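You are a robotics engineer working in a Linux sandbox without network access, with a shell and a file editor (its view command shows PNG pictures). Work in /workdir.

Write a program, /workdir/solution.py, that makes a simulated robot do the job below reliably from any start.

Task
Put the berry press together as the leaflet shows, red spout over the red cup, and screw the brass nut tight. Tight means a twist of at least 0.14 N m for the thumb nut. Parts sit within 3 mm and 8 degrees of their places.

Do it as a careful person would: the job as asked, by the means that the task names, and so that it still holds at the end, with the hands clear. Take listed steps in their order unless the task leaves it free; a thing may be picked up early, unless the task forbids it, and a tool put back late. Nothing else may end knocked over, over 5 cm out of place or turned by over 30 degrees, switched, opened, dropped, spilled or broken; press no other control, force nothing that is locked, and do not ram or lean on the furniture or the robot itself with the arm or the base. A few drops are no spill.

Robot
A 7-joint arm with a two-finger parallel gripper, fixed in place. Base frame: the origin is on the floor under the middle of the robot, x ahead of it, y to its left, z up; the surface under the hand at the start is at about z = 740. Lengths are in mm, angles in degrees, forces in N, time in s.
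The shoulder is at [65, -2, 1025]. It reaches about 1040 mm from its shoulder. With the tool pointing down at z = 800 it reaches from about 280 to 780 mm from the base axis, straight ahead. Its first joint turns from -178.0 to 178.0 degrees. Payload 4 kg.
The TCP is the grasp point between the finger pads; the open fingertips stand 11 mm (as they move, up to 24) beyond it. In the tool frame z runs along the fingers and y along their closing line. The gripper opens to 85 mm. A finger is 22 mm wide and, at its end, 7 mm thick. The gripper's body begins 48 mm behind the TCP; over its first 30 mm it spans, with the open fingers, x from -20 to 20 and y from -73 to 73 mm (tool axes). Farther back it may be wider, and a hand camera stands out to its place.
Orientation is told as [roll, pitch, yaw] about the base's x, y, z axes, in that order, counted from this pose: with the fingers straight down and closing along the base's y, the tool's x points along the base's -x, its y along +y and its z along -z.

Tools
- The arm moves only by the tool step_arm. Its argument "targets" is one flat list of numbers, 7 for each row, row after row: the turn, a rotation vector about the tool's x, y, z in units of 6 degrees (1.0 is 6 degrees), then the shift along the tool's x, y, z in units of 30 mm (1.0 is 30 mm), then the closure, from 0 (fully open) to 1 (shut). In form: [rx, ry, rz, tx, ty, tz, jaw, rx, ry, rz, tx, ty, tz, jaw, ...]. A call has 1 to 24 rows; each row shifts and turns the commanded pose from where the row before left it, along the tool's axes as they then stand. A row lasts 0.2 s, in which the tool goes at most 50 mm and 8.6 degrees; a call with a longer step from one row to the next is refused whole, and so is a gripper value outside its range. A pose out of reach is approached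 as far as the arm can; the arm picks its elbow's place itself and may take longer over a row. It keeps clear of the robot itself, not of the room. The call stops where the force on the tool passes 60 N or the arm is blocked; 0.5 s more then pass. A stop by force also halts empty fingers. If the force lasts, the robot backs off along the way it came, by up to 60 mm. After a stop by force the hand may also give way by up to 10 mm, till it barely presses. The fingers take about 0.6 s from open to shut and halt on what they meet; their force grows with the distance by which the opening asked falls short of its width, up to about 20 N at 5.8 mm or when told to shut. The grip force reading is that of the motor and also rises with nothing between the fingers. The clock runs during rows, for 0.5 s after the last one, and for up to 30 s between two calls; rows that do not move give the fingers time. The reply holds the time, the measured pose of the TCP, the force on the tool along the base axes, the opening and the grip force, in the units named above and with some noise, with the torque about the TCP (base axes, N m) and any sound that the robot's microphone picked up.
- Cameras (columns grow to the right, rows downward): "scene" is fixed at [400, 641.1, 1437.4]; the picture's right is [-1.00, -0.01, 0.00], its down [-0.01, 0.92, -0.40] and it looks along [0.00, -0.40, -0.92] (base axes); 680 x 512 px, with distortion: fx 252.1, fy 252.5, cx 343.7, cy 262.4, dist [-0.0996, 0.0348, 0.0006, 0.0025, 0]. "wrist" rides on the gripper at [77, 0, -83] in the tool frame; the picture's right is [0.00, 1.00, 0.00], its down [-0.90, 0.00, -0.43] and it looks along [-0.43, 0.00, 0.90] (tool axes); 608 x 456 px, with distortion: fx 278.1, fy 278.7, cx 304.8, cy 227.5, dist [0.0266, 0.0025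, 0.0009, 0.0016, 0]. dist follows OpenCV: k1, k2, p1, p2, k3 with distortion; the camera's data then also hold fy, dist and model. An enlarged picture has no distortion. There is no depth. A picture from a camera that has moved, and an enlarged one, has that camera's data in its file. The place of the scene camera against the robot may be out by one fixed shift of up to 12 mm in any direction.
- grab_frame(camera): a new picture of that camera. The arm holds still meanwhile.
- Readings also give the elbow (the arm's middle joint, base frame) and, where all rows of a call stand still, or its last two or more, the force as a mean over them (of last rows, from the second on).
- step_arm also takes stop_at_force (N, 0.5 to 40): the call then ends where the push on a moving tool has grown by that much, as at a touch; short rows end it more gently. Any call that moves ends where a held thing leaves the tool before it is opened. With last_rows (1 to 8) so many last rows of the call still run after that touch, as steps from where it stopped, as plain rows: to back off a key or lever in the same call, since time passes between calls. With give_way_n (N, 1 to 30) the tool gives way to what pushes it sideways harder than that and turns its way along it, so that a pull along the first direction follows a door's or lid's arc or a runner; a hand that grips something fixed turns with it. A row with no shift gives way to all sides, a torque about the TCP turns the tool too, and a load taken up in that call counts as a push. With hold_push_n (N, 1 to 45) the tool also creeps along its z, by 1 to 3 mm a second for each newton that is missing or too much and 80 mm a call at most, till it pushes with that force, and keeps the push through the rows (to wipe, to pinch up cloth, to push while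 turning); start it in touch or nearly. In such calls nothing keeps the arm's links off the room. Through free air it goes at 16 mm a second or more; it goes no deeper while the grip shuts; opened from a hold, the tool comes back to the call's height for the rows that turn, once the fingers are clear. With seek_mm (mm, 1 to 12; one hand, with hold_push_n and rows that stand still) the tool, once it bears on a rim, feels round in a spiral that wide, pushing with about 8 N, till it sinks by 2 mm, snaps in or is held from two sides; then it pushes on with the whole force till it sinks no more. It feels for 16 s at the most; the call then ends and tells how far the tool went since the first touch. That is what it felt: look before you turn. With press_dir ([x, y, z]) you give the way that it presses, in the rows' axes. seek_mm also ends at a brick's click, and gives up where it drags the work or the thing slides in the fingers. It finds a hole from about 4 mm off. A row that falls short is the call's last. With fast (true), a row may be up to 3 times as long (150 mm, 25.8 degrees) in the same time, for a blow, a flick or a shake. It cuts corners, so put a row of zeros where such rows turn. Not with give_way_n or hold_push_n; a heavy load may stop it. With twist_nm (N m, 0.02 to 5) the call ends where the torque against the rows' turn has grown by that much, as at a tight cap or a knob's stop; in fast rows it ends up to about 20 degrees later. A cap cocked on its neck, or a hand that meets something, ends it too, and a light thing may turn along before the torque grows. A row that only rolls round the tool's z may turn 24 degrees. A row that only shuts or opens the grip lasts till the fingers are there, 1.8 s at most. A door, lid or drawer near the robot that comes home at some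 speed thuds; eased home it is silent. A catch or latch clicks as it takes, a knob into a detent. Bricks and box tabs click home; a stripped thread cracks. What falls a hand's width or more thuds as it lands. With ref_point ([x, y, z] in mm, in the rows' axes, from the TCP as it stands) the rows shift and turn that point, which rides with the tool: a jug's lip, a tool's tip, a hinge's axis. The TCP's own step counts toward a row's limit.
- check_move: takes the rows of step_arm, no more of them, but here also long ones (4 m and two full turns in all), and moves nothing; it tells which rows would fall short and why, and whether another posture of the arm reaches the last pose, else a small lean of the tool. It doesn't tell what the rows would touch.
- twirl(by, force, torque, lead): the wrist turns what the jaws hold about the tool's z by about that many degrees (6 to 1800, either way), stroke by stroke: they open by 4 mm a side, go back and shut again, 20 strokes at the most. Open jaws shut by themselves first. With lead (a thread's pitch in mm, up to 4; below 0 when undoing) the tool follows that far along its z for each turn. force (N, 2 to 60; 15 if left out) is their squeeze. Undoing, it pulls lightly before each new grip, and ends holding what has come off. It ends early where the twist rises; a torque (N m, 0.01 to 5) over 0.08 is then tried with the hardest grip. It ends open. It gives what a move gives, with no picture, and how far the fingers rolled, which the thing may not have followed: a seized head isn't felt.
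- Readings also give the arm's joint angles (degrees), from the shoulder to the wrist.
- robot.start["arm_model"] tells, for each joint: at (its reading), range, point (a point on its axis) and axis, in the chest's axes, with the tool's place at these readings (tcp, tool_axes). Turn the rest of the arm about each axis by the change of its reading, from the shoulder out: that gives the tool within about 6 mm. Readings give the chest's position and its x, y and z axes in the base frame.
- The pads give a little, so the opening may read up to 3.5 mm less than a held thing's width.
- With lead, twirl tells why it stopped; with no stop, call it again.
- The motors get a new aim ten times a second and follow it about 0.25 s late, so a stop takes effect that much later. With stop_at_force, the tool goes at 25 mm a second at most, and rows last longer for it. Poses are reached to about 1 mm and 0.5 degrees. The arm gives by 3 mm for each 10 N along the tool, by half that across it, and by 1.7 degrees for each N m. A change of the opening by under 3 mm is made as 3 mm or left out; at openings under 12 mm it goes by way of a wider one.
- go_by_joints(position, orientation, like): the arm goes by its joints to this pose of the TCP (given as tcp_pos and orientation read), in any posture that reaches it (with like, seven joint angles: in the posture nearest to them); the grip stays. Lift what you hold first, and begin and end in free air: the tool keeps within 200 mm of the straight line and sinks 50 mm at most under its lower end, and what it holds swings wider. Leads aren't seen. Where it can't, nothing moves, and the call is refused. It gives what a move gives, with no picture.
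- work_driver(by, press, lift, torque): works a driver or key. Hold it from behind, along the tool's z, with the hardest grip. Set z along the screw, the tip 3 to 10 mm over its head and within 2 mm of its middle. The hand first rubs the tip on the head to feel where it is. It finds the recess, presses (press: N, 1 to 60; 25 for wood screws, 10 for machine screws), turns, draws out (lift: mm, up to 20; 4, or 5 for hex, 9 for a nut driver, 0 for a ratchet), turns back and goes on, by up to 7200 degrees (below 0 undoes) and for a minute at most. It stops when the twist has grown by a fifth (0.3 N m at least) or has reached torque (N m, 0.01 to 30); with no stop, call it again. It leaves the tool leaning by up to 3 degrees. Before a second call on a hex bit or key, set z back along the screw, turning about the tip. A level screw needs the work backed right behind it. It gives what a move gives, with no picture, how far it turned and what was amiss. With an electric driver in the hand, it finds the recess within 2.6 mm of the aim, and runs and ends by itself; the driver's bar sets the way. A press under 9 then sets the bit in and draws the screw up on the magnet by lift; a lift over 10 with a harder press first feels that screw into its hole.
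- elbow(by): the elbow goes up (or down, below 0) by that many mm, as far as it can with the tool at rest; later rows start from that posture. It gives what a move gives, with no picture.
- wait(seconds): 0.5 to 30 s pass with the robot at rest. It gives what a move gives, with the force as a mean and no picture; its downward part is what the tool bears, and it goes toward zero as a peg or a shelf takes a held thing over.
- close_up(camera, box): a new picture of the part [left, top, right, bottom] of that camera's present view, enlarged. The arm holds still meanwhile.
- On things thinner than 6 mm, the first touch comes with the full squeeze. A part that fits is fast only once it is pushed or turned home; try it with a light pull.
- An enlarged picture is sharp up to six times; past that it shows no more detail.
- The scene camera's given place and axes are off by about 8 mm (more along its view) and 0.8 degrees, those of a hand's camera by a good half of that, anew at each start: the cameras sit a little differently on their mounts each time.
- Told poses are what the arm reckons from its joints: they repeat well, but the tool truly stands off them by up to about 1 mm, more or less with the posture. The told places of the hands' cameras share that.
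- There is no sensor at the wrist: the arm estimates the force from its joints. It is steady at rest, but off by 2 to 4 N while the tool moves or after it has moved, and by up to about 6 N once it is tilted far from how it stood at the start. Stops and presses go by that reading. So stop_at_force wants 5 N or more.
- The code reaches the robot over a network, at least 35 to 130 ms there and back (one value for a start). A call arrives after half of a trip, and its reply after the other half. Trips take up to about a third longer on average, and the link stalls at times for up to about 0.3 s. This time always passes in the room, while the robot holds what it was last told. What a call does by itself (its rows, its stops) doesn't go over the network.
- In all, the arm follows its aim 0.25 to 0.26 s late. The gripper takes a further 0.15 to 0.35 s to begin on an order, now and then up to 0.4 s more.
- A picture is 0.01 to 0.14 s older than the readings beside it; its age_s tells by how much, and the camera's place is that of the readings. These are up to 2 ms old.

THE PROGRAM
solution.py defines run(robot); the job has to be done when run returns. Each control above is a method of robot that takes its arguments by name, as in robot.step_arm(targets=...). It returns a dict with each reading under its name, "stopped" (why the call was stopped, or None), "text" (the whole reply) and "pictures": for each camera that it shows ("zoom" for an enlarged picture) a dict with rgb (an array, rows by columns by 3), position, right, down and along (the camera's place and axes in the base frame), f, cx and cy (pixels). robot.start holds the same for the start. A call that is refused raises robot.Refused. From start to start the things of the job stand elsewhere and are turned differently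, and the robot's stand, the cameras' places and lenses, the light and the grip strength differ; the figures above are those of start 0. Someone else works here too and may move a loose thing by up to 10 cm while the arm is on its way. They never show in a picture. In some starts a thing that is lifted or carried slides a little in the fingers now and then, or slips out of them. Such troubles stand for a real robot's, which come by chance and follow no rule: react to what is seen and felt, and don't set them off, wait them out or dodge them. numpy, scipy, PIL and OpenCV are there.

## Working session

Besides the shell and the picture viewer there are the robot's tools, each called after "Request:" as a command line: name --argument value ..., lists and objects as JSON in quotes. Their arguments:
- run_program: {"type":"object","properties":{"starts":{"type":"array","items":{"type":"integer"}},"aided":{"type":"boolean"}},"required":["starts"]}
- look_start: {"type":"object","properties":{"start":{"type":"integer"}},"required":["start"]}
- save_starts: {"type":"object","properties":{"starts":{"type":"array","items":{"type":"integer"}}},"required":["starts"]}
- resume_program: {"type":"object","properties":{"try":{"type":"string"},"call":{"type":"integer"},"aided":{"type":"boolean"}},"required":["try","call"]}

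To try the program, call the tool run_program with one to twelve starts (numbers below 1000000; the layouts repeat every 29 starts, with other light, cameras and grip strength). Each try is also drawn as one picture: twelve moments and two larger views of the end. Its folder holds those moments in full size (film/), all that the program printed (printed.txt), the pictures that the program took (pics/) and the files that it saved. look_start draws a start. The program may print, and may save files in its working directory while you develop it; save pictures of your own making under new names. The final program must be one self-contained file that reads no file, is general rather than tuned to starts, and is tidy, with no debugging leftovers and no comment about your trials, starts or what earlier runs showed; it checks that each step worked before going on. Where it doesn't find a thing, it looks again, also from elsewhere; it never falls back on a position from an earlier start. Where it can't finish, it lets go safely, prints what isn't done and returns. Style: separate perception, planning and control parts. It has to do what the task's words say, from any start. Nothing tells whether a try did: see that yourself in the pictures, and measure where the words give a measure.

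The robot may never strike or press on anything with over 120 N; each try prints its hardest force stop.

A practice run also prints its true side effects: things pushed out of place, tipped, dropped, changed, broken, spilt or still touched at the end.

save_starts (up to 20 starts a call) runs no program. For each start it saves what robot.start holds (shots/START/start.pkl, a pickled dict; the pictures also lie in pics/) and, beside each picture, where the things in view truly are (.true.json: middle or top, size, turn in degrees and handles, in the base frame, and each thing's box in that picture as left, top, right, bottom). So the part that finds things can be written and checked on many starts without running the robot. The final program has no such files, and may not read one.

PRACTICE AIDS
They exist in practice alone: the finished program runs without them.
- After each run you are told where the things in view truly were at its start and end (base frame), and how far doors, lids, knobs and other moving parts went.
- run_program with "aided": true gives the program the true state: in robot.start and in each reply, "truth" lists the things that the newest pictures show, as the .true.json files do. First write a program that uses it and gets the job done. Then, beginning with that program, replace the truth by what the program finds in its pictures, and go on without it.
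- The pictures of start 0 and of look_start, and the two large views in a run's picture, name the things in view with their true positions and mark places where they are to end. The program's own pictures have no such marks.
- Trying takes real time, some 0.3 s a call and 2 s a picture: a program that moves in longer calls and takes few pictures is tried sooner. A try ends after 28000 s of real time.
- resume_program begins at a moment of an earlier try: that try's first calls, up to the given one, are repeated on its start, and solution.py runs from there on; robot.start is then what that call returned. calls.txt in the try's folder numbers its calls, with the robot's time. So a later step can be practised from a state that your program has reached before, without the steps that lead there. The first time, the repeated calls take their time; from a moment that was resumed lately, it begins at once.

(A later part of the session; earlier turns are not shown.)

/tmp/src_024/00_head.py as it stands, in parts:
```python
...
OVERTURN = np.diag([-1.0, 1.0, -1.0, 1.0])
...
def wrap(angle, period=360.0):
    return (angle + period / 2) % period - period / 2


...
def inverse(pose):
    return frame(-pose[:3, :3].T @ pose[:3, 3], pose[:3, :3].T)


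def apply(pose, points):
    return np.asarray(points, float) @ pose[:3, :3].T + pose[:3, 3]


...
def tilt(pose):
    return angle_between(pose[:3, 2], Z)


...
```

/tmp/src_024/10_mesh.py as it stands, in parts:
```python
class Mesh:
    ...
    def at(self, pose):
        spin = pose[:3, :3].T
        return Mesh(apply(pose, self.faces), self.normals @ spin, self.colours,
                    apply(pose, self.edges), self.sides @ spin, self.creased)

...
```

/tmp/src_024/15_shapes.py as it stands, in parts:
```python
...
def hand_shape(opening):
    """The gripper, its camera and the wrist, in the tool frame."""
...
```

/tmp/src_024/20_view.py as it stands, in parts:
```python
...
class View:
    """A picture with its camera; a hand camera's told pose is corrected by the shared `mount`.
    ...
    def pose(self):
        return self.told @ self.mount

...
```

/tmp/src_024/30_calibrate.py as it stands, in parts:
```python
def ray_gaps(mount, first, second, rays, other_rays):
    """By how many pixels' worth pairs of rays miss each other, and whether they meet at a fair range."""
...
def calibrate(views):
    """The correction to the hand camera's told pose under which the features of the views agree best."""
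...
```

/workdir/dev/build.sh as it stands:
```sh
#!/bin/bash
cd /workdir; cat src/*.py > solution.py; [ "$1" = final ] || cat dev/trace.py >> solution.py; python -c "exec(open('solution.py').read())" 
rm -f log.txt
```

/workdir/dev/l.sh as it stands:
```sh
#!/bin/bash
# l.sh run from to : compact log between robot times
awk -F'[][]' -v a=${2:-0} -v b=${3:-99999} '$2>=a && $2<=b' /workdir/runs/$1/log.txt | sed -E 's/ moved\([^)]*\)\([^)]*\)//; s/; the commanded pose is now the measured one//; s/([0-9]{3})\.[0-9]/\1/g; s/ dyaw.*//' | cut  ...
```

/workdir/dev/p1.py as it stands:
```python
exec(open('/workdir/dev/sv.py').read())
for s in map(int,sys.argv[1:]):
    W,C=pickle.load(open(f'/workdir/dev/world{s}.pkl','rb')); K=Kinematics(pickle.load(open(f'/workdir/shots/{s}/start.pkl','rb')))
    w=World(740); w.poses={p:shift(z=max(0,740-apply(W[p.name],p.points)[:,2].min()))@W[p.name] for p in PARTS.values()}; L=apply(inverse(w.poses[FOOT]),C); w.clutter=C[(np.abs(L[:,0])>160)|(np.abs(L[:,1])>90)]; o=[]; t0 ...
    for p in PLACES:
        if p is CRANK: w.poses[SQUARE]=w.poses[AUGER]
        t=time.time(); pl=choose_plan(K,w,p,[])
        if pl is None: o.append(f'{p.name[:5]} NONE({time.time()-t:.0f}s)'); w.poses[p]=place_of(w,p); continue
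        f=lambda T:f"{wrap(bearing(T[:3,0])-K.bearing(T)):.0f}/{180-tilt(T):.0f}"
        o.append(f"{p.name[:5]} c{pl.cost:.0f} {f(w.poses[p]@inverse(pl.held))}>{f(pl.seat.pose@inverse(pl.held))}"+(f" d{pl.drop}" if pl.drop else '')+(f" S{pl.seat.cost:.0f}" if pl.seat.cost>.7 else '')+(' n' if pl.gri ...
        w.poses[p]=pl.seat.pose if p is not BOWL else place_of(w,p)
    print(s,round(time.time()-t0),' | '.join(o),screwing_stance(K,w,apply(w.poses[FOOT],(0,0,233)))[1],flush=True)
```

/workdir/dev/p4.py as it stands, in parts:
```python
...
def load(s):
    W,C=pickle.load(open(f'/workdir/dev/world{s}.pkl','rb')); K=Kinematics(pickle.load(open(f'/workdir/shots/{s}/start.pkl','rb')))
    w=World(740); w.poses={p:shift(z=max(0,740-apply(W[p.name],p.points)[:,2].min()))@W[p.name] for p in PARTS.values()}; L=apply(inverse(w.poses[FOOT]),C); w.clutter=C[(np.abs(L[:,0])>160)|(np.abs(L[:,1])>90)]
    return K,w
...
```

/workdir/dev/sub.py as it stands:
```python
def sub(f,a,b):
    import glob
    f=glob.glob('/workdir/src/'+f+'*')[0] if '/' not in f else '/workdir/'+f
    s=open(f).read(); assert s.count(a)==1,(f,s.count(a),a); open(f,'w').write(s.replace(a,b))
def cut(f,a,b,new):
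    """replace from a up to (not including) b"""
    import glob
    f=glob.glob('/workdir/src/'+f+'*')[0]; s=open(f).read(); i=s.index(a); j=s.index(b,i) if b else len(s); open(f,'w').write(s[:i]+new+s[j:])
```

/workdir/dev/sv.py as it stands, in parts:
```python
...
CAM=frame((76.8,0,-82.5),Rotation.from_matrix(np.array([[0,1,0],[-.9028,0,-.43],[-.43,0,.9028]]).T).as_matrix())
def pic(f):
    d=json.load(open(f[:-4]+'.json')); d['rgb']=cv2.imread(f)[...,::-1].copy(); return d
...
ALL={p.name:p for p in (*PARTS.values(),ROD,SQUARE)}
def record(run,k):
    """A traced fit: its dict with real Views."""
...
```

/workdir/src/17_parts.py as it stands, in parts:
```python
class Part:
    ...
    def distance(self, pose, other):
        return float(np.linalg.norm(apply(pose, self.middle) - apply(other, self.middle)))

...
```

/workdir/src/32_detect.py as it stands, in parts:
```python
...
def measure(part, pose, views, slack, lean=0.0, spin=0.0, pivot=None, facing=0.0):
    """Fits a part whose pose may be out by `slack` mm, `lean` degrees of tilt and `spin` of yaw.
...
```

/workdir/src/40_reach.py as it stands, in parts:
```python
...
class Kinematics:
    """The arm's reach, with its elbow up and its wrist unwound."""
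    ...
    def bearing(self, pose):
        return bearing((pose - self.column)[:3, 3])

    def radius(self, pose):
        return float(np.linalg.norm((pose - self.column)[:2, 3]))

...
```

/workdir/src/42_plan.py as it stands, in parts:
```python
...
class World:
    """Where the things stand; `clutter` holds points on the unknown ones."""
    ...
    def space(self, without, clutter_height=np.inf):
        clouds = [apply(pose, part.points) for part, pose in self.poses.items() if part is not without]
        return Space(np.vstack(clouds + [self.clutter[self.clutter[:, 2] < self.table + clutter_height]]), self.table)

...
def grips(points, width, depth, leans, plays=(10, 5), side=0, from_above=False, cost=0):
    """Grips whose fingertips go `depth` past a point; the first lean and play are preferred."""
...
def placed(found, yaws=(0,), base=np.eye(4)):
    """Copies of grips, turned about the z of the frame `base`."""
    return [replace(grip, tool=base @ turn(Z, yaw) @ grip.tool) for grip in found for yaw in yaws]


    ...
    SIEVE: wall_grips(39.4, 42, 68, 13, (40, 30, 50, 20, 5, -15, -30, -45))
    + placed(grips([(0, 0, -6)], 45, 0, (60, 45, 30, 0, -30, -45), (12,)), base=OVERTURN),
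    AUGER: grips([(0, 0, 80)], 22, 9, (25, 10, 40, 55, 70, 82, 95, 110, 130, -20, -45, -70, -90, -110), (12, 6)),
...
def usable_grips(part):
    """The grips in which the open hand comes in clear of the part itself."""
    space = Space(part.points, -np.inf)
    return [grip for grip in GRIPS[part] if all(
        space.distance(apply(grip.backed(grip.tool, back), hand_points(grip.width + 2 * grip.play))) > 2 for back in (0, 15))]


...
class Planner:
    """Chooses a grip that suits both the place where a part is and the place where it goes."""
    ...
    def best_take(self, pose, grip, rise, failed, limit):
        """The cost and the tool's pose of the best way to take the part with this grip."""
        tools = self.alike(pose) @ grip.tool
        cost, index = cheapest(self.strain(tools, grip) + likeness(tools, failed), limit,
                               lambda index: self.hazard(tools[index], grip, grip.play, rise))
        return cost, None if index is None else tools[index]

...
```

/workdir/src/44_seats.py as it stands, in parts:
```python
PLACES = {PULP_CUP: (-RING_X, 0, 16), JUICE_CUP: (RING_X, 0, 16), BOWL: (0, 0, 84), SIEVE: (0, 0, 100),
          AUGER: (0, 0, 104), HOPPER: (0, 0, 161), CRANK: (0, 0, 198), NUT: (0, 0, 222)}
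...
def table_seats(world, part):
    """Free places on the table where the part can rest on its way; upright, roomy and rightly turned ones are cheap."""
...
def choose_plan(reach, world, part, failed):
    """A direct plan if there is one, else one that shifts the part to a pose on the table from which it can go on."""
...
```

```bash
cd /workdir; cat > dev/p5.py <<'E'
"""Why is there no plan? run w-index partname"""
exec(open('/workdir/dev/sv.py').read())
from collections import Counter
run,k,name=sys.argv[1:4]; s=int(run.split('start')[1])
W,C,V=pickle.load(open(f'/workdir/runs/{run}/w{int(k):03d}.pkl','rb'))
import os
K=Kinematics(pickle.load(open(f'/workdir/shots/{s%29}/start.pkl' if os.path.exists(f'/workdir/shots/{s%29}/start.pkl') else '/workdir/shots/0/start.pkl','rb')))
w=World(W['foot'][2,3]); w.poses={ALL[n]:q for n,q in W.items()}; w.clutter=C; w.vacated=V
part=[p for p in PLACES if p.name.startswith(name)][0]; pose=w.poses[part]
print('pose',pose[:3,3].round(),'tilt',round(tilt(pose)),'axis bearing',round(bearing(pose[:3,2])),'polar',round(K.bearing(pose)),round(K.radius(pose)),'gap',w.space(part,0).distance(apply(pose,part.points)),w.space(part).distance(apply(pose,part.points)))
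print({p.name[:5]:tuple((q-pose)[:2,3].round().astype(int).tolist()) for p,q in w.poses.items()})
pl=Planner(K,w,part,0); n=0
for g in usable_grips(part):
    c,t=pl.best_take(pose,g,50,[],np.inf)
    if t is not None:
        n+=1
        print(' take',g.width,g.play,f'{c:.1f}',f'{wrap(bearing(t[:3,0])-K.bearing(t)):.0f}/{180-tilt(t):.0f}',end=';') if n<12 else 0
print('\ntakes',n,'of',len(usable_grips(part)),'rests',len(table_seats(w,part)))
t=time.time(); p=choose_plan(K,w,part,[]); print(p and (p.seat.pose[:3,3].round(),tilt(p.seat.pose)),time.time()-t)
E
export OMP_NUM_THREADS=1; python dev/p5.py 024_start12 7 pulp; python dev/p5.py 024_start13 30 juice; python dev/p5.py 024_start13 59 sieve
```

```text
pose [156. 608. 765.] tilt 87 axis bearing 80 polar 81 615 gap 5.528955168557291 5.528955168557291
{'foot': (170, -7), 'dryin': (264, -331), 'pulp ': (0, 0), 'juice': (163, -230), 'bowl': (28, 213), 'sieve': (-65, 24), 'auger': (236, -393), 'hoppe': (349, -228), 'crank': (77, -207), 'nut': (66, -106)}

takes 0 of 60 rests 13
None 0.8295149803161621
pose [ 76. 580. 760.] tilt 24 axis bearing 0 polar 88 580 gap 0.36095786300667215 0.36095786300667215
{'foot': (232, -15), 'dryin': (318, -290), 'pulp ': (171, 51), 'juice': (0, 0), 'bowl': (32, 221), 'sieve': (11, 10), 'auger': (260, -335), 'hoppe': (424, -195), 'crank': (-116, 6), 'nut': (479, -286)}

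takes 0 of 60 rests 26
None 3.226699113845825
pose [ 85. 590. 741.] tilt 3 axis bearing -20 polar 88 591 gap 0.14858786366315743 0.14858786366315743
{'foot': (223, -26), 'dryin': (309, -300), 'pulp ': (162, 41), 'juice': (6, -1), 'bowl': (223, -26), 'sieve': (0, 0), 'auger': (251, -346), 'hoppe': (414, -205), 'crank': (-125, -4), 'nut': (469, -297)}

takes 0 of 20 rests 100
None 1.631251335144043
```

```bash
cd /workdir; grep -l "didn't close" runs/024*/log.txt; grep -B6 "didn't close" runs/024*/log.txt | sed -E 's/ moved\([^)]*\)\([^)]*\)//' | cut -c16-190 | grep -v "go_by\|detect" | head -30
```

```text
runs/024_start12/log.txt
2/log.txt-[1018] o58 inspect sieve s0.98 c0.92 at(0.9 742.4 810.7) tilt 179.3 err(0.7 -2.3 2.7) ttilt 180 dyaw 133.0
2/log.txt-[1018] PLAN sieve c20.7 42/61>-47/41 d0 S21 play12 seat(419.5 408.1 782.0)
2/log.txt-[1027] o59 pick_up sieve s0.99 c0.90 at(1.3 742.8 810.7) tilt 179.3 err(1.1 -1.9 2.7) ttilt 180 dyaw 133.0
2/log.txt-[1029] o60 pick_up sieve s0.95 c0.90 at(1.3 743.5 810.7) tilt 179.3 err(1.1 -1.2 2.7) ttilt 180 dyaw 133.0
2/log.txt-[1034]   shut 0.0
2/log.txt:[1037] MISHAP the jaws didn't close on it as planned

2/log.txt-[1089] o62 inspect sieve s0.91 c0.93 at(-13.5 759.4 808.6) tilt 179.4 err(0.3 -1.2 0.6) ttilt 180 dyaw 136.0
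2/log.txt-[1089] PLAN sieve c20.9 10/46>52/52 d0 S21 play12 seat(362.6 440.9 782.0)
2/log.txt-[1102] o63 pick_up sieve s1.00 c0.87 at(-13.7 759.1 808.6) tilt 179.4 err(0.1 -1.6 0.6) ttilt 180 dyaw 136.0
2/log.txt-[1104] o64 pick_up sieve s1.02 c0.83 at(-13.8 759.3 808.6) tilt 179.4 err(0.0 -1.4 0.6) ttilt 180 dyaw 136.0
2/log.txt-[1107]   shut 0.0
2/log.txt:[1111] MISHAP the jaws didn't close on it as planned
2/log.txt-[1122] o65 inspect sieve s0.81 c0.87 at(-19.7 777.7 811.1) tilt 175.7 err(2.1 -4.1 3.2) ttilt 180 dyaw 131.1
2/log.txt-[1122] PLAN sieve c20.9 -24/48>52/52 d0 S21 play12 seat(362.6 440.9 782.0)
2/log.txt-[1141] o66 pick_up sieve s0.74 c0.82 at(-20.1 777.7 811.1) tilt 175.7 err(1.6 -4.1 3.2) ttilt 180 dyaw 131.1
2/log.txt-[1143] o67 pick_up sieve s0.75 c0.80 at(-22.8 780.4 811.1) tilt 175.7 err(-1.0 -1.4 3.2) ttilt 180 dyaw 131.1
2/log.txt-[1148]   shut 0.0
2/log.txt:[1151] MISHAP the jaws didn't close on it as planned

2/log.txt-[1170] o68 inspect sieve s0.51 c0.74 at(-12.9 794.4 819.6) tilt 175.6 err(7.6 9.8 11.7) ttilt 180 dyaw 131.1
2/log.txt-[1198] o69 inspect sieve s0.96 c0.92 at(-13.8 801.8 809.5) tilt 179.4 err(9.2 18.2 1.5) ttilt 180 dyaw 131.1
2/log.txt-[1198] PLAN sieve c20.7 56/45>-48/47 d0 S21 play12 seat(419.5 408.1 782.0)
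2/log.txt-[1210] o70 pick_up sieve s1.03 c0.85 at(-13.0 803.1 809.5) tilt 179.4 err(10.0 19.5 1.5) ttilt 180 dyaw 131.1
2/log.txt-[1212] o71 pick_up sieve s1.05 c0.83 at(-13.2 803.2 809.5) tilt 179.4 err(9.7 19.6 1.5) ttilt 180 dyaw 131.1
2/log.txt-[1215]   shut 0.0
2/log.txt:[1219] MISHAP the jaws didn't close on it as planned

2/log.txt-[1310] o74 inspect sieve s0.96 c0.93 at(-33.8 816.7 809.3) tilt 179.4 err(0.1 -2.0 1.4) ttilt 180 dyaw 122.0
2/log.txt-[1310] PLAN sieve c20.5 40/61>-26/33 d0 S21 play12 seat(419.5 425.7 782.0)
```

```bash
cd /workdir; python - <<'E'
exec(open('/workdir/dev/sub.py').read())
sub('42','placed(grips([(0, 0, -6)], 45, 0, (60, 45, 30, 0, -30, -45), (12,)), base=OVERTURN)','placed(grips([(0, 0, 0)], 44, 6, (0,), (12,)), base=OVERTURN)')
E
dev/build.sh; export OMP_NUM_THREADS=1; python dev/p1.py 0 2 4 9
```

```text
0 9 pulp  c0 -6/20>-41/20 | juice c0 -41/20>35/20 | bowl c2 29/40>-30/40 | sieve c8 -4/40>-15/40 d8 | auger c2 -3/25>-3/25 | hoppe c0 41/37>22/37 | crank c4 17/20>58/20 | nut c0 -4/8>-3/8 6
2 6 pulp  c1 -1/35>-51/35 n | juice c0 -53/20>27/20 | bowl c5 61/40>-103/40 | sieve c8 9/40>22/40 d8 | auger c2 -43/25>3/25 | hoppe c0 -28/37>-21/37 | crank c5 70/0>3/0 S1 | nut c0 -7/8>3/8 0
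4 5 pulp  c1 -7/20>-49/20 | juice c0 6/20>26/20 | bowl c2 -30/40>22/40 | sieve c8 4/40>21/40 d8 | auger c2 35/25>3/25 | hoppe c0 44/37>29/37 | crank c5 -50/20>-27/20 S1 | nut c0 44/18>3/18 18
9 6 pulp  c0 -0/20>18/20 | juice c0 5/5>31/5 | bowl c3 -55/40>57/40 | sieve c8 27/40>-2/40 d8 | auger c2 -55/25>9/25 | hoppe c0 -35/37>-31/37 | crank c4 -42/0>24/0 S1 | nut c0 61/8>-6/8 0
```

Request:
run_program --starts '[2,6,12,13,14,29,32,33,35,37]' --aided true

```text
start 2: the program ran to its end; ended at 1108 s after 535 calls; force stops 0; side effects: none; picture: runs/025_start2/film.png
truly, at the start (base frame, mm): berry press foot middle [399.0, 472.0, 854.0], turned -47.0 degrees; pulp cup middle [306.0, 378.0, 769.0], turned -9.0 degrees; juice cup middle [405.0, 145.0, 769.0], turned -123.0 degrees; press bowl middle [216.0, 647.0, 773.0], turned 135.0 degrees; cone sieve middle [102.0, 519.0, 774.0], turned -33.0 degrees; auger middle [375.0, 291.0, 794.0], turned -170.0 degrees; hopper middle [573.0, 337.0, 755.0], turned -118.0 degrees; berry press crank middle [206.0, 365.0, 762.0], turned -36.0 degrees; thumb nut middle [624.0, 224.0, 749.0], turned 54.0 degrees; egg box lid middle [630.0, -106.0, 814.0], turned to -0.0 degrees (shut 0.0, open 150.0); egg box middle [629.0, -106.0, 773.0], turned 145.0 degrees; drying board middle [479.0, 192.0, 763.0], turned -45.0 degrees
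truly, at the end (base frame, mm): berry press foot middle [399.0, 472.0, 854.0], turned -47.0 degrees; pulp cup middle [338.0, 538.0, 785.0], turned 23.0 degrees; juice cup middle [461.0, 406.0, 785.0], turned -173.0 degrees; press bowl middle [398.0, 472.0, 857.0], turned -46.0 degrees; cone sieve middle [399.0, 472.0, 874.0], turned -84.0 degrees; auger middle [399.0, 472.0, 898.0], turned 139.0 degrees; hopper middle [399.0, 472.0, 916.0], turned -105.0 degrees; berry press crank middle [371.0, 439.0, 957.0], turned -131.0 degrees; thumb nut middle [399.0, 472.0, 964.0], turned 87.0 degrees; leaflet middle [549.0, 634.0, 873.0], turned -47.0 degrees; drying board middle [479.0, 192.0, 763.0], turned -45.0 degrees
truly, parts that move: egg box lid turns from 0 (shut) to 150 (open) degrees: -0 at the start, -0 to -0 on the way, -0 at the end
The press is put together and its nut is tight.
['it is no longer where it was', 'the arm stopped short: stopped in row 8:'] 173

start 6: the program ran to its end; ended at 1099 s after 519 calls; force stops 0; side effects: none; picture: runs/025_start6/film.png
truly, at the start (base frame, mm): berry press foot middle [504.0, 438.0, 854.0], turned -56.0 degrees; pulp cup middle [388.0, 617.0, 769.0], turned 55.0 degrees; juice cup middle [431.0, 301.0, 769.0], turned 63.0 degrees; press bowl middle [293.0, 762.0, 773.0], turned -145.0 degrees; cone sieve middle [188.0, 560.0, 774.0], turned 61.0 degrees; auger middle [413.0, 245.0, 772.0], turned -132.0 degrees; hopper middle [666.0, 287.0, 755.0], turned 148.0 degrees; berry press crank middle [297.0, 407.0, 762.0], turned 44.0 degrees; thumb nut middle [530.0, 141.0, 752.0], turned 57.0 degrees; drying board middle [516.0, 206.0, 763.0], turned -75.0 degrees
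truly, at the end (base frame, mm): berry press foot middle [504.0, 438.0, 854.0], turned -56.0 degrees; pulp cup middle [453.0, 513.0, 785.0], turned -1.0 degrees; juice cup middle [553.0, 364.0, 785.0], turned 66.0 degrees; press bowl middle [503.0, 440.0, 857.0], turned -56.0 degrees; cone sieve middle [504.0, 438.0, 874.0], turned 34.0 degrees; auger middle [504.0, 439.0, 898.0], turned 92.0 degrees; hopper middle [503.0, 438.0, 916.0], turned 167.0 degrees; berry press crank middle [547.0, 440.0, 957.0], turned 2.0 degrees; thumb nut middle [504.0, 438.0, 964.0], turned 10.0 degrees; leaflet middle [661.0, 587.0, 873.0], turned -50.0 degrees; drying board middle [516.0, 206.0, 763.0], turned -75.0 degrees
truly, parts that move: egg box lid turns from 0 (shut) to 150 (open) degrees: -0 at the start, -0 to -0 on the way, -0 at the end
The press is put together and its nut is tight.
['it is no longer where it was'] 185

start 12: the program ran to its end; ended at 1191 s after 555 calls; force stops 0; side effects: none; picture: runs/025_start12/film.png
truly, at the start (base frame, mm): berry press foot middle [327.0, 601.0, 854.0], turned -50.0 degrees; pulp cup middle [173.0, 561.0, 769.0], turned 68.0 degrees; juice cup middle [321.0, 377.0, 769.0], turned -11.0 degrees; press bowl middle [186.0, 822.0, 773.0], turned -125.0 degrees; cone sieve middle [91.0, 633.0, 774.0], turned 25.0 degrees; auger middle [392.0, 215.0, 794.0], turned 129.0 degrees; hopper middle [506.0, 379.0, 755.0], turned -11.0 degrees; berry press crank middle [251.0, 439.0, 762.0], turned 65.0 degrees; thumb nut middle [222.0, 502.0, 749.0], turned -125.0 degrees; green hood middle [-14.0, 820.0, 765.0], turned -45.0 degrees
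truly, at the end (base frame, mm): berry press foot middle [327.0, 601.0, 854.0], turned -50.0 degrees; pulp cup middle [269.0, 670.0, 785.0], turned 3.0 degrees; juice cup middle [385.0, 533.0, 785.0], turned -33.0 degrees; press bowl middle [326.0, 602.0, 857.0], turned -50.0 degrees; cone sieve middle [326.0, 601.0, 874.0], turned -8.0 degrees; auger middle [327.0, 601.0, 898.0], turned 107.0 degrees; hopper middle [327.0, 601.0, 916.0], turned 45.0 degrees; berry press crank middle [340.0, 560.0, 957.0], turned -73.0 degrees; thumb nut middle [327.0, 601.0, 964.0], turned -48.0 degrees; leaflet middle [533.0, 686.0, 873.0], turned -48.0 degrees; drying board middle [420.0, 277.0, 763.0], turned -38.0 degrees
truly, parts that move: egg box lid turns from 0 (shut) to 150 (open) degrees: -0 at the start, -0 to -0 on the way, -0 at the end
The press is put together and its nut is tight.
['the arm stopped short: stopped in row 4:'] 170

start 13: the program ran to its end; ended at 1055 s after 520 calls; force stops 0; side effects: none; picture: runs/025_start13/film.png
truly, at the start (base frame, mm): berry press foot middle [307.0, 565.0, 854.0], turned -47.0 degrees; pulp cup middle [178.0, 523.0, 769.0], turned 60.0 degrees; juice cup middle [166.0, 404.0, 769.0], turned 121.0 degrees; press bowl middle [109.0, 801.0, 773.0], turned -138.0 degrees; cone sieve middle [87.0, 590.0, 774.0], turned 139.0 degrees; auger middle [336.0, 246.0, 794.0], turned 121.0 degrees; hopper middle [499.0, 386.0, 755.0], turned -24.0 degrees; berry press crank middle [-18.0, 551.0, 762.0], turned -58.0 degrees; thumb nut middle [554.0, 294.0, 749.0], turned 132.0 degrees; drying board middle [394.0, 291.0, 763.0], turned -20.0 degrees; leaflet middle [499.0, 686.0, 873.0], turned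 -48.0 degrees
truly, at the end (base frame, mm): berry press foot middle [308.0, 565.0, 854.0], turned -47.0 degrees; pulp cup middle [246.0, 632.0, 785.0], turned -2.0 degrees; juice cup middle [369.0, 501.0, 785.0], turned 28.0 degrees; press bowl middle [307.0, 566.0, 857.0], turned -46.0 degrees; cone sieve middle [308.0, 565.0, 874.0], turned 91.0 degrees; auger middle [308.0, 565.0, 898.0], turned 87.0 degrees; hopper middle [308.0, 566.0, 916.0], turned -25.0 degrees; berry press crank middle [306.0, 522.0, 957.0], turned -93.0 degrees; thumb nut middle [308.0, 565.0, 964.0], turned 175.0 degrees; leaflet middle [499.0, 686.0, 873.0], turned -48.0 degrees; drying board middle [394.0, 291.0, 763.0], turned -20.0 degrees
truly, parts that move: egg box lid turns from 0 (shut) to 150 (open) degrees: -0 at the start, -0 to -0 on the way, -0 at the end
The press is put together and its nut is tight.
['it is no longer where it was'] 159

start 14: the program ran to its end; ended at 1732 s after 646 calls; force stops 0; side effects: none; picture: runs/025_start14/film.png
truly, at the start (base frame, mm): berry press foot middle [363.0, 503.0, 854.0], turned -49.0 degrees; pulp cup middle [159.0, 516.0, 769.0], turned -35.0 degrees; juice cup middle [304.0, 321.0, 769.0], turned -148.0 degrees; press bowl middle [188.0, 703.0, 773.0], turned -130.0 degrees; cone sieve middle [33.0, 544.0, 774.0], turned -115.0 degrees; auger middle [332.0, 208.0, 794.0], turned 170.0 degrees; hopper middle [541.0, 316.0, 755.0], turned 57.0 degrees; berry press crank middle [232.0, 428.0, 762.0], turned -84.0 degrees; thumb nut middle [442.0, 271.0, 749.0], turned -100.0 degrees; green hood middle [21.0, 714.0, 765.0], turned -45.0 degrees; orange feeding bottle middle [110.0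, 795.0, 799.0], turned -45.0 degrees; orange screw ring middle [-46.0, 774.0, 750.0], turned -45.0 degrees
truly, at the end (base frame, mm): berry press foot middle [363.0, 503.0, 854.0], turned -49.0 degrees; pulp cup middle [305.0, 571.0, 785.0], turned -97.0 degrees; juice cup middle [422.0, 435.0, 785.0], turned 136.0 degrees; press bowl middle [362.0, 504.0, 857.0], turned -49.0 degrees; cone sieve middle [362.0, 504.0, 874.0], turned -179.0 degrees; auger middle [363.0, 503.0, 898.0], turned 158.0 degrees; hopper middle [567.0, 435.0, 755.0], turned 107.0 degrees; berry press crank middle [232.0, 428.0, 762.0], turned -84.0 degrees; thumb nut middle [442.0, 271.0, 749.0], turned -100.0 degrees; leaflet middle [584.0, 632.0, 873.0], turned -42.0 degrees; drying board middle [419.0, 202.0, 763.0], turned -63.0 degrees
truly, parts that move: egg box lid turns from 0 (shut) to 150 (open) degrees: -0 at the start, -0 to -0 on the way, -0 at the end
Not done: the hopper could not be fitted: the jaws didn't close on it as planned. Still to fit: hopper, crank, nut; the nut is not known to be tight.
['the arm stopped short: stopped in row 7:', 'the arm stopped short: the held thing le', "the jaws didn't close on it as planned", "the jaws didn't close on it as planned", 'it is no longer where it was', "the jaws didn't close on it as planned", "the jaws didn't close on it as planned", "the jaws didn't close on it as planned", "the jaws didn't close on it as planned", "the jaws didn't close on it as planned", "the jaws didn't close on it as planned"] 433

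start 29: the program ran to its end; ended at 1026 s after 504 calls; force stops 0; side effects: none; picture: runs/025_start29/film.png
truly, at the start (base frame, mm): berry press foot middle [456.0, 532.0, 854.0], turned -40.0 degrees; pulp cup middle [252.0, 440.0, 769.0], turned -169.0 degrees; juice cup middle [422.0, 171.0, 769.0], turned -15.0 degrees; press bowl middle [239.0, 788.0, 773.0], turned 43.0 degrees; cone sieve middle [134.0, 593.0, 774.0], turned -71.0 degrees; auger middle [483.0, 274.0, 806.0], turned -42.0 degrees; hopper middle [627.0, 327.0, 755.0], turned -90.0 degrees; berry press crank middle [365.0, 348.0, 762.0], turned -113.0 degrees; thumb nut middle [581.0, 184.0, 749.0], turned 152.0 degrees; drying board middle [500.0, 260.0, 763.0], turned -42.0 degrees; egg box lid middle [665.0, -70.0, 814.0], turned to -0.0 degrees (shut 0.0, open 150.0); egg box middle [665.0, -71.0, 773.0], turned 145.0 degrees
truly, at the end (base frame, mm): berry press foot middle [456.0, 532.0, 854.0], turned -40.0 degrees; pulp cup middle [387.0, 591.0, 785.0], turned 153.0 degrees; juice cup middle [526.0, 476.0, 785.0], turned 156.0 degrees; press bowl middle [455.0, 534.0, 857.0], turned -40.0 degrees; cone sieve middle [457.0, 533.0, 874.0], turned -126.0 degrees; auger middle [456.0, 533.0, 898.0], turned -53.0 degrees; hopper middle [456.0, 532.0, 916.0], turned -39.0 degrees; berry press crank middle [483.0, 498.0, 957.0], turned -53.0 degrees; thumb nut middle [456.0, 532.0, 964.0], turned -172.0 degrees; drying board middle [499.0, 260.0, 763.0], turned -41.0 degrees; leaflet middle [601.0, 673.0, 873.0], turned -44.0 degrees
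truly, parts that move: egg box lid turns from 0 (shut) to 150 (open) degrees: -0 at the start, -0 to -0 on the way, -0 at the end
The press is put together and its nut is tight.
['the arm stopped short: stopped in row 8:'] 144

start 32: the program ran to its end; ended at 1575 s after 683 calls; force stops 0; side effects: none; picture: runs/025_start32/film.png
truly, at the start (base frame, mm): berry press foot middle [476.0, 496.0, 854.0], turned -51.0 degrees; pulp cup middle [133.0, 539.0, 769.0], turned 93.0 degrees; juice cup middle [470.0, 152.0, 769.0], turned -120.0 degrees; press bowl middle [219.0, 724.0, 773.0], turned 54.0 degrees; cone sieve middle [63.0, 633.0, 774.0], turned 44.0 degrees; auger middle [359.0, 258.0, 794.0], turned -124.0 degrees; hopper middle [655.0, 338.0, 755.0], turned 118.0 degrees; berry press crank middle [256.0, 436.0, 762.0], turned -112.0 degrees; thumb nut middle [569.0, 166.0, 754.0], turned -45.0 degrees; green hood middle [57.0, 750.0, 765.0], turned -45.0 degrees
truly, at the end (base frame, mm): berry press foot middle [476.0, 496.0, 854.0], turned -51.0 degrees; pulp cup middle [418.0, 566.0, 785.0], turned -110.0 degrees; juice cup middle [533.0, 427.0, 785.0], turned -55.0 degrees; press bowl middle [474.0, 497.0, 857.0], turned -51.0 degrees; cone sieve middle [475.0, 496.0, 874.0], turned -23.0 degrees; auger middle [476.0, 496.0, 898.0], turned 157.0 degrees; hopper middle [475.0, 496.0, 916.0], turned 159.0 degrees; berry press crank middle [459.0, 456.0, 957.0], turned -113.0 degrees; thumb nut middle [476.0, 496.0, 964.0], turned -23.0 degrees; leaflet middle [589.0, 675.0, 873.0], turned -44.0 degrees; drying board middle [515.0, 228.0, 763.0], turned -45.0 degrees
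truly, parts that move: egg box lid turns from 0 (shut) to 150 (open) degrees: -0 at the start, -0 to -0 on the way, -0 at the end
The press is put together and its nut is tight.
['it is no longer where it was', "it isn't in the jaws as it should be"] 324

start 33: the program ran to its end; ended at 1231 s after 578 calls; force stops 0; side effects: none; picture: runs/025_start33/film.png
truly, at the start (base frame, mm): berry press foot middle [746.0, 202.0, 854.0], turned -85.0 degrees; pulp cup middle [538.0, 359.0, 769.0], turned 171.0 degrees; juice cup middle [575.0, 81.0, 769.0], turned 68.0 degrees; press bowl middle [744.0, 470.0, 773.0], turned -118.0 degrees; cone sieve middle [548.0, 473.0, 774.0], turned -107.0 degrees; auger middle [497.0, -34.0, 794.0], turned 140.0 degrees; hopper middle [745.0, -36.0, 755.0], turned -149.0 degrees; berry press crank middle [603.0, 181.0, 762.0], turned -28.0 degrees; thumb nut middle [534.0, -114.0, 753.0], turned -109.0 degrees; drying board middle [575.0, -53.0, 763.0], turned -90.0 degrees; egg box lid middle [471.0, -370.0, 814.0], turned to -0.0 degrees (shut 0.0, open 150.0)
truly, at the end (base frame, mm): berry press foot middle [746.0, 202.0, 854.0], turned -85.0 degrees; pulp cup middle [740.0, 292.0, 785.0], turned 115.0 degrees; juice cup middle [755.0, 113.0, 785.0], turned 87.0 degrees; press bowl middle [747.0, 204.0, 857.0], turned -85.0 degrees; cone sieve middle [747.0, 202.0, 874.0], turned -150.0 degrees; auger middle [746.0, 202.0, 898.0], turned -169.0 degrees; hopper middle [747.0, 202.0, 916.0], turned -113.0 degrees; berry press crank middle [789.0, 211.0, 957.0], turned 11.0 degrees; thumb nut middle [746.0, 202.0, 964.0], turned 42.0 degrees; leaflet middle [941.0, 184.0, 873.0],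 turned -90.0 degrees; drying board middle [575.0, -53.0, 763.0], turned -90.0 degrees
truly, parts that move: egg box lid turns from 0 (shut) to 150 (open) degrees: -0 at the start, -0 to -0 on the way, -0 at the end
The press is put together and its nut is tight.
['it catches on the way into its place', 'it is no longer where it was'] 252

start 35: the program ran to its end; ended at 1271 s after 614 calls; force stops 0; side effects: none; picture: runs/025_start35/film.png
truly, at the start (base frame, mm): berry press foot middle [504.0, 439.0, 854.0], turned -56.0 degrees; pulp cup middle [388.0, 617.0, 769.0], turned 55.0 degrees; juice cup middle [431.0, 301.0, 769.0], turned 63.0 degrees; press bowl middle [293.0, 763.0, 773.0], turned -145.0 degrees; cone sieve middle [188.0, 560.0, 774.0], turned 61.0 degrees; auger middle [413.0, 245.0, 772.0], turned -132.0 degrees; hopper middle [666.0, 287.0, 755.0], turned 148.0 degrees; berry press crank middle [297.0, 407.0, 762.0], turned 44.0 degrees; thumb nut middle [530.0, 141.0, 752.0], turned 57.0 degrees; drying board middle [516.0, 207.0, 763.0], turned -75.0 degrees
truly, at the end (base frame, mm): berry press foot middle [504.0, 439.0, 854.0], turned -56.0 degrees; pulp cup middle [455.0, 514.0, 785.0], turned -1.0 degrees; juice cup middle [554.0, 364.0, 785.0], turned 66.0 degrees; press bowl middle [504.0, 440.0, 857.0], turned -57.0 degrees; cone sieve middle [505.0, 438.0, 874.0], turned 35.0 degrees; auger middle [504.0, 438.0, 898.0], turned -12.0 degrees; hopper middle [505.0, 439.0, 916.0], turned 167.0 degrees; berry press crank middle [513.0, 481.0, 957.0], turned 78.0 degrees; thumb nut middle [504.0, 439.0, 964.0], turned 17.0 degrees; leaflet middle [661.0, 587.0, 873.0], turned -50.0 degrees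; drying board middle [516.0, 207.0, 763.0], turned -75.0 degrees
truly, parts that move: egg box lid turns from 0 (shut) to 150 (open) degrees: -0 at the start, -0 to -0 on the way, -0 at the end
The press is put together and its nut is tight.
["the rod isn't where it was", 'it catches on the way into its place'] 187

start 37: the program ran to its end; ended at 1097 s after 530 calls; force stops 0; side effects: none; picture: runs/025_start37/film.png
truly, at the start (base frame, mm): berry press foot middle [489.0, 529.0, 854.0], turned -46.0 degrees; pulp cup middle [228.0, 595.0, 769.0], turned -37.0 degrees; juice cup middle [341.0, 389.0, 769.0], turned -130.0 degrees; press bowl middle [289.0, 704.0, 773.0], turned -28.0 degrees; cone sieve middle [294.0, 512.0, 774.0], turned 51.0 degrees; auger middle [595.0, 150.0, 763.0], turned 92.0 degrees; hopper middle [651.0, 344.0, 755.0], turned -3.0 degrees; berry press crank middle [430.0, 346.0, 762.0], turned 86.0 degrees; thumb nut middle [503.0, 157.0, 749.0], turned -177.0 degrees; drying board middle [529.0, 273.0, 763.0], turned -49.0 degrees
truly, at the end (base frame, mm): berry press foot middle [488.0, 529.0, 854.0], turned -46.0 degrees; pulp cup middle [426.0, 594.0, 785.0], turned -114.0 degrees; juice cup middle [551.0, 465.0, 785.0], turned -88.0 degrees; press bowl middle [488.0, 530.0, 857.0], turned -46.0 degrees; cone sieve middle [488.0, 529.0, 874.0], turned 52.0 degrees; auger middle [488.0, 529.0, 898.0], turned 112.0 degrees; hopper middle [488.0, 529.0, 916.0], turned 11.0 degrees; berry press crank middle [528.0, 545.0, 957.0], turned 22.0 degrees; thumb nut middle [488.0, 529.0, 964.0], turned -102.0 degrees; drying board middle [529.0, 273.0, 763.0], turned -49.0 degrees; leaflet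 middle [630.0, 681.0, 873.0], turned -39.0 degrees
truly, parts that move: egg box lid turns from 0 (shut) to 150 (open) degrees: -0 at the start, -0 to -0 on the way, -0 at the end
The press is put together and its nut is tight.
['it is no longer where it was'] 162
```

```bash
cd /workdir; grep -n "MISHAP" runs/025_start14/log.txt | cut -c1-150 | head -4; W=175 dev/l.sh 025_start14 560 900 | grep -v "go_by_joints (" | head -48
```

```text
49:[372] MISHAP the arm stopped short: stopped in row 7: the held thing left the tool; the commanded pose is now the measured one
120:[956] MISHAP the arm stopped short: the held thing left the tool; the commanded pose is now the measured one
130:[1078] MISHAP the jaws didn't close on it as planned
136:[1127] MISHAP the jaws didn't close on it as planned
[578] o43 inspect auger s0.68 c0.80 at(333 205 739) tilt 0.6 err(1.0 -2.4 -0.4) ttilt 0
[624] o44 inspect auger s0.72 c0.82 at(332 206 741) tilt 0.5 err(0.1 -1.3 1.9) ttilt 0
[624] PLAN auger c2.0 69/25>-3/25 d0 S0 play12 seat(362 502 846)
[637] o45 approach auger s0.77 c0.77 at(332 206 742) tilt 0.5 err(0.6 -1.2 2.8) ttilt 0
[639] o46 approach auger s0.72 c0.78 at(332 206 742) tilt 0.5 err(0.9 -0.9 2.8) ttilt 0
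[642]   shut 21.6
[644] o47 watch auger s0.90 c0.79 at(333 207 792) tilt 0.8 err(0.4 -1.2 1.9) ttilt 1
[654] o48 sight rod s0.98 c1.00 at(362 500 742) tilt 0.0 err(-0.5 -2.3 2.5) ttilt 0
[654] o49 watch auger s0.87 c0.77 at(340 464 992) tilt 0.8 err(-0.8 -2.4 2.3) ttilt 0
[657] o50 watch auger s0.88 c0.78 at(362 498 975) tilt 1.1 err(-0.7 -2.4 2.7) ttilt 1
[659] o51 watch auger s0.86 c0.77 at(362 500 962) tilt 0.3 err(-0.2 -2.5 3.0) ttilt 0
[687] o52 inspect auger s0.75 c0.56 at(362 500 843) tilt 0.9 err(0.2 -2.3 -0.6) ttilt 0
[705] o53 inspect auger s0.71 c0.58 at(363 500 842) tilt 0.3 err(0.5 -1.9 -1.9) ttilt 0
[751] o54 inspect foot s0.72 c0.73 at(363 501 743) tilt 0.0 err(0.1 -1.6 2.9) ttilt 0
[773] o55 inspect foot s0.61 c0.81 at(363 501 742) tilt 0.0 err(0.3 -1.5 2.6) ttilt 0
[773] PLAN auger c1.9 -3/25>-3/25 d0 S0 play12 seat(363 501 846)
[795] o56 approach auger s0.77 c0.42 at(362 500 842) tilt 0.3 err(-0.4 -2.5 -1.9) ttilt 0
[797] o57 approach auger s0.65 c0.41 at(362 500 842) tilt 0.3 err(-0.3 -2.5 -1.9) ttilt 0
[800]   shut 20.8
[802]   follow True  off(-1.1 1.1 -1.3) 0.2deg at (358 496 943) F (-3.0 1.1 -0.8) w 20.8 (59 27 -1 97 4 31 -6)  []
[802] o58 watch auger s0.86 c0.75 at(362 500 851) tilt 0.3 err(-0.9 -2.8 1.9) ttilt 0
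[827] o59 inspect auger s0.85 c0.55 at(363 501 843) tilt 0.1 err(1.0 -1.6 -0.7) ttilt 0
[827] PLAN auger c2.0 -3/25>-3/25 d0 S0 play12 seat(363 501 846)
[841] o60 approach auger s0.90 c0.43 at(362 500 843) tilt 0.1 err(-0.3 -3.0 -0.7) ttilt 0
[843] o61 approach auger s0.75 c0.42 at(362 500 843) tilt 0.1 err(-0.6 -2.8 -0.7) ttilt 0
[846]   shut 20.8
[848] o62 watch auger s0.84 c0.78 at(362 500 853) tilt 0.4 err(-0.4 -2.6 1.2) ttilt 0
[873] o63 inspect auger s0.88 c0.55 at(363 501 843) tilt 0.2 err(0.9 -1.4 -0.8) ttilt 0
[873] PLAN auger c2.0 -33/25>-3/25 d0 S0 play12 seat(363 501 846)
[885] o64 approach auger s0.82 c0.44 at(362 501 843) tilt 0.2 err(-0.9 -2.0 -0.8) ttilt 0
[886] o65 approach auger s0.80 c0.45 at(361 501 843) tilt 0.2 err(-1.1 -2.1 -0.8) ttilt 0
[890]   shut 21.6
[891] o66 watch auger s0.88 c0.78 at(361 500 853) tilt 0.2 err(-1.5 -2.6 1.1) ttilt 0
```

```bash
cd /workdir; for s in 2 12 14 29; do grep -B3 -A1 "MISHAP the arm stopped short: stopped" runs/025_start$s/log.txt | sed -E 's/ moved\([^)]*\)\([^)]*\)//' | cut -c1-290; echo; done
```

```text
[355] o24 approach bowl s0.93 c0.97 at(214.7 648.8 742.0) tilt 0.3 err(-0.8 1.2 2.0) ttilt 0 dyaw 0.7
[359]   shut 6.5
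[361]   follow False  off(0.1 0.0 0.2) 0.2deg at (241 683 861) F (1.1 -0.5 2.4) w 0.0 (59 66 0 42 -42 77 104) stopped in row 8: the held thing left the tool; the commanded pose is now the measured one []
[361] MISHAP the arm stopped short: stopped in row 8: the held thing left the tool; the commanded pose is now the measured one
[362]   shut 0.0

[722]   shut 29.6
[724] o76 watch nut s0.90 c0.93 at(223.5 501.6 791.8) tilt 2.0 err(0.3 0.4 1.3) ttilt 1 dyaw 126.0
[726]   follow False  off(-0.8 0.1 1.2) 0.2deg at (221 499 931) F (1.2 1.2 -1.0) w 0.0 (70 30 -3 89 2 54 1) stopped in row 4: the held thing left the tool; the commanded pose is now the measured one ['heard: thud']
[726] MISHAP the arm stopped short: stopped in row 4: the held thing left the tool; the commanded pose is now the measured one
[727]   shut 0.0

[367] o22 approach bowl s0.80 c0.98 at(185.4 701.1 743.4) tilt 0.6 err(-1.9 -1.5 3.4) ttilt 0 dyaw -0.8
[370]   shut 6.0
[372]   follow False  off(-0.3 0.1 -3.0) 0.2deg at (194 659 859) F (-0.2 0.9 1.1) w 0.0 (83 56 -24 71 68 66 -113) stopped in row 7: the held thing left the tool; the commanded pose is now the measured one []
[372] MISHAP the arm stopped short: stopped in row 7: the held thing left the tool; the commanded pose is now the measured one
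[372]   shut 0.0

[441] o40 approach auger s0.93 c0.60 at(483.2 274.0 749.8) tilt 0.2 err(0.3 0.2 -2.2) ttilt 0 dyaw 42.0
[444]   shut 20.9
[446]   follow False  off(0.1 -0.8 -0.2) 0.4deg at (478 270 894) F (0.4 -1.1 -1.0) w 0.0 (32 23 -2 116 7 16 -10) stopped in row 8: the held thing left the tool; the commanded pose is now the measured one []
[446] MISHAP the arm stopped short: stopped in row 8: the held thing left the tool; the commanded pose is now the measured one
[447]   shut 0.0
```

```bash
cd /workdir; W=200 dev/l.sh 025_start14 900 1260 | grep -v "go_by_joints (" | head -48; grep mount runs/025_start*/log.txt | cut -c10-
```

```text
[912] o67 inspect auger s0.83 c0.54 at(365 501 845) tilt 1.0 err(1.2 -2.1 1.9) ttilt 0
[931] o68 inspect hopper s0.82 c0.93 at(540 314 742) tilt 1.0 err(-0.8 -1.7 3.1) ttilt 0
[931] PLAN hopper c0.1 -28/37>-28/37 d0 S0 play9 seat(363 501 903)
[944] o69 approach hopper s0.79 c0.92 at(539 311 743) tilt 1.0 err(-1.2 -4.3 3.8) ttilt 0
[946] o70 approach hopper s0.80 c0.92 at(540 311 743) tilt 1.0 err(-1.0 -4.2 4.0) ttilt 0
[949]   shut 6.4
[952] o71 watch hopper s0.88 c0.93 at(539 312 794) tilt 2.3 err(-1.7 -2.7 2.4) ttilt 2
[956] MISHAP the arm stopped short: the held thing left the tool
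[956]   shut 0.0
[960]   follow True  off(4.2 -7.4 -0.3) 1.1deg at (510 261 1087) F (0.2 0.4 -0.7) w 18.0 (8 22 -2 82 -37 74 5)  []
[979] o72 inspect hopper s0.22 c0.12 at(507 366 766) tilt 104 err(-93.6 33.0 7.7) ttilt 180
[1028] detect hopper 3 ['0.80(591 322)', '0.50(591 322)', '0.38(651 465)']
[1049] o73 inspect hopper s0.78 c0.97 at(589 321 773) tilt 179 err(-1.6 -1.2 2.9) ttilt 180
[1049] PLAN hopper c44.6 -16/7>-31/92 d36 S18 play4 seat(310 305 794)
[1068] o74 approach hopper s0.73 c0.95 at(590 321 774) tilt 179 err(-0.4 -1.4 3.7) ttilt 180
[1070] o75 approach hopper s0.79 c0.95 at(590 322 774) tilt 179 err(-0.4 -1.0 3.7) ttilt 180
[1074]   shut 0.0
[1078] MISHAP the jaws didn't close on it as planned
[1099] o76 inspect hopper s0.78 c0.97 at(600 321 773) tilt 179 err(-1.4 -1.8 3.2) ttilt 180
[1099] PLAN hopper c44.6 -46/7>-31/92 d36 S18 play4 seat(310 305 794)
[1117] o77 approach hopper s0.76 c0.97 at(601 321 774) tilt 179 err(-0.8 -2.1 3.8) ttilt 180
[1119] o78 approach hopper s0.78 c0.96 at(600 321 774) tilt 179 err(-1.2 -1.8 3.8) ttilt 180
[1122]   shut 3.2
[1127] MISHAP the jaws didn't close on it as planned
[1149] o79 inspect hopper s0.32 c0.50 at(600 337 759) tilt 110 err(-8.5 2.0 -0.8) ttilt 180
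[1201] detect hopper 3 ['0.76(614 364)', '0.49(615 364)', '0.28(544 527)']
[1218] o80 inspect hopper s0.76 c0.97 at(614 362 774) tilt 179 err(12.4 39.7 4.2) ttilt 180
[1218] PLAN hopper c44.6 -93/9>-31/92 d36 S18 play4 seat(310 305 794)
[1243] o81 approach hopper s0.87 c0.96 at(614 363 774) tilt 179 err(11.7 40.7 4.2) ttilt 180
[1244] o82 approach hopper s0.14 c0.21 at(614 370 774) tilt 179 err(70.4 -9.8 4.2) ttilt 180
[1246] MISHAP it is no longer where it was
start12/log.txt:[76] mount (1.25 2.43 -1.90 0.11 -0.04 0.28)
start13/log.txt:[63] mount (-1.57 -5.57 -3.41 -0.31 0.35 0.26)
start14/log.txt:[76] mount (-1.18 -0.07 -3.11 -0.08 -0.08 0.36)
start2/log.txt:[69] mount (0.89 0.17 3.76 0.42 0.44 0.00)
start29/log.txt:[62] mount (2.11 -1.92 -0.88 0.06 0.07 -0.56)
start32/log.txt:[61] mount (-0.76 -1.98 -7.76 -0.68 0.28 -0.73)
start33/log.txt:[64] mount (4.66 2.38 2.87 -0.17 0.19 -0.02)
start35/log.txt:[62] mount (0.95 2.87 -2.78 0.00 -0.40 -0.08)
start37/log.txt:[64] mount (-0.65 -1.55 -1.42 -0.22 -0.08 0.64)
start6/log.txt:[61] mount (-2.44 -0.43 4.34 -0.17 0.20 0.21)
```

```bash
cd /workdir; cat > dev/c7.py <<'E'
"""Calibration benchmark: refit traced inspect/watch records under other mounts."""
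exec(open('/workdir/dev/sv.py').read())
import re,os
def survey_views(run):
    log=open(f'/workdir/runs/{run}/log.txt').read(); n=len(re.findall(r'detect foot 1 ',log.split(' mount ')[0]))
    m=int(re.search(r'detect foot (\d+)',log.split(' mount ')[1]).group(1))
    fs=[f for f in sorted(glob.glob(f'/workdir/runs/{run}/pics/*_wrist.png'),key=lambda f:int(f.split('/')[-1].split('_')[0])) if '/000_' not in f][n:n+m]
    vs=[View(pic(f),np.eye(4)) for f in fs]
    for v in vs: v.tool=v.told@inverse(CAM); v.screens=[hand_shape(85)[0].at(v.tool)]
    return vs
def records(run,per=1):
    out=[]; seen={}
    for l in open(f'/workdir/runs/{run}/log.txt'):
        m=re.match(r'\[\d+\] o(\d+) (inspect|watch) (\w+).* s([\d.]+) c.*ttilt (\d+)',l)
        if m and float(m[4])>0.75 and m[3] in('pulp','juice','sieve','hopper','nut') and int(m[5])<4:
            key=(m[2],m[3]); seen[key]=seen.get(key,0)+1
            if seen[key]<=per: d=record(run,int(m[1])); d['kind']=m[2]; out.append(d)
    return out
def errors(recs,mount):
    E={'inspect':[],'watch':[]}
    for d in recs:
        v=d['views'][0]; pose=v.told@mount@inverse(v.told@d['mount'])@d['fit']
        for v in d['views']: v.mount=mount
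        f=measure(d['part'],pose,d['views'],1.2,lean=1.5)
        E[d['kind']].append(apply(f.pose,d['part'].middle)-d['truth']['centre'])
    return {k:np.array(v) for k,v in E.items()}
RUNS=[r.split('/')[-1] for r in sorted(glob.glob('/workdir/runs/025_start*'))]
def fm(v): return '('+' '.join(f'{x:.1f}' for x in v)+')'
E
cat > dev/c8.py <<'E'
exec(open('/workdir/dev/c7.py').read())
def pairs_of(views):
    detector, features, pairs = cv2.SIFT_create(1500, contrastThreshold=0.015), [], []
    for view in views:
        spots, looks = detector.detectAndCompute(cv2.cvtColor(view.rgb, cv2.COLOR_RGB2GRAY), None)
        features.append((view, view.rays(np.array([spot.pt for spot in spots]) - 0.25), looks))
    for (first, rays, looks), (second, other_rays, other_looks) in itertools.combinations(features, 2):
        matches = np.array([(best.queryIdx, best.trainIdx) for best, next_best in
                            cv2.BFMatcher().knnMatch(looks, other_looks, k=2)
                            if best.distance < 0.75 * next_best.distance], int).reshape(-1, 2)
        rays, other_rays = rays[matches[:, 0]], other_rays[matches[:, 1]]
        gaps, fair = ray_gaps(np.eye(4), first, second, rays, other_rays)
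        fair &= np.abs(gaps) < 25
        pairs.append((first, second, rays[fair], other_rays[fair]))
    return pairs
def tri(mount,first,second,rays,other):
    a,b=first.told@mount,second.told@mount; r,o,bl=rays@a[:3,:3].T,other@b[:3,:3].T,(b-a)[:3,3]
    n=np.cross(r,o); t=np.sum(np.cross(bl,o)*n,1)/np.sum(n*n,1)
    return a[:3,3]+r*t[:,None]
if __name__=='__main__':
  for run in RUNS[int(sys.argv[1])::2]:
    vs=survey_views(run); m=calibrate(vs); P=pairs_of(vs)
    pts=np.vstack([tri(m,*p)[np.abs(ray_gaps(m,*p)[0])<1] for p in P]); near=np.abs(pts[:,2]-740)<8
    recs=records(run); E=errors(recs,m)
    print(run,len(vs),len(pts),near.sum(),np.percentile(pts[near,2],[25,50,75]).round(1),{k:fm(v.mean(0)) for k,v in E.items()},flush=True)
E
export OMP_NUM_THREADS=1; time (python dev/c8.py 0 & python dev/c8.py 1; wait)
```

```text
025_start13 8 385 40 [742.7 744.6 746.3] {'inspect': '(1.0 -0.7 0.5)', 'watch': '(1.2 -1.0 -0.7)'}
025_start12 8 642 54 [745.7 746.5 747.1] {'inspect': '(0.4 -0.7 1.0)', 'watch': '(-0.1 -0.8 -0.3)'}
025_start14 8 309 12 [737.7 741.1 745.3] {'inspect': '(1.1 -1.8 3.8)', 'watch': '(0.6 -2.3 2.1)'}
025_start2 8 454 14 [744.9 746.7 747.1] {'inspect': '(0.2 0.1 1.2)', 'watch': '(0.3 -0.3 1.0)'}
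025_start29 8 437 62 [744.7 746.3 747.3] {'inspect': '(-0.1 0.1 0.0)', 'watch': '(0.3 -0.1 -0.3)'}
025_start32 8 415 47 [744.9 746.  747. ] {'inspect': '(0.2 0.3 -0.1)', 'watch': '(-0.2 -1.5 -0.4)'}
025_start33 8 570 36 [745.5 746.2 747.3] {'inspect': '(0.6 0.4 -0.5)', 'watch': '(-0.2 -0.2 0.5)'}
025_start35 8 545 45 [741.  745.6 746.9] {'inspect': '(0.6 -1.2 0.0)', 'watch': '(0.6 -1.6 -0.1)'}
025_start6 8 675 48 [743.3 745.8 746.6] {'inspect': '(-0.6 -0.6 0.1)', 'watch': '(-0.3 -1.1 -0.8)'}
025_start37 8 399 50 [742.9 745.1 746.2] {'inspect': '(0.4 0.2 -1.0)', 'watch': '(0.1 -0.1 -1.8)'}
real	0m32.727s
user	1m2.656s
sys	0m1.837s
```

View /workdir/runs/025_start14/pics/003_wrist.png

```text
The path /workdir/runs/025_start14/pics/003_wrist.png does not exist. Please provide a valid path.
```

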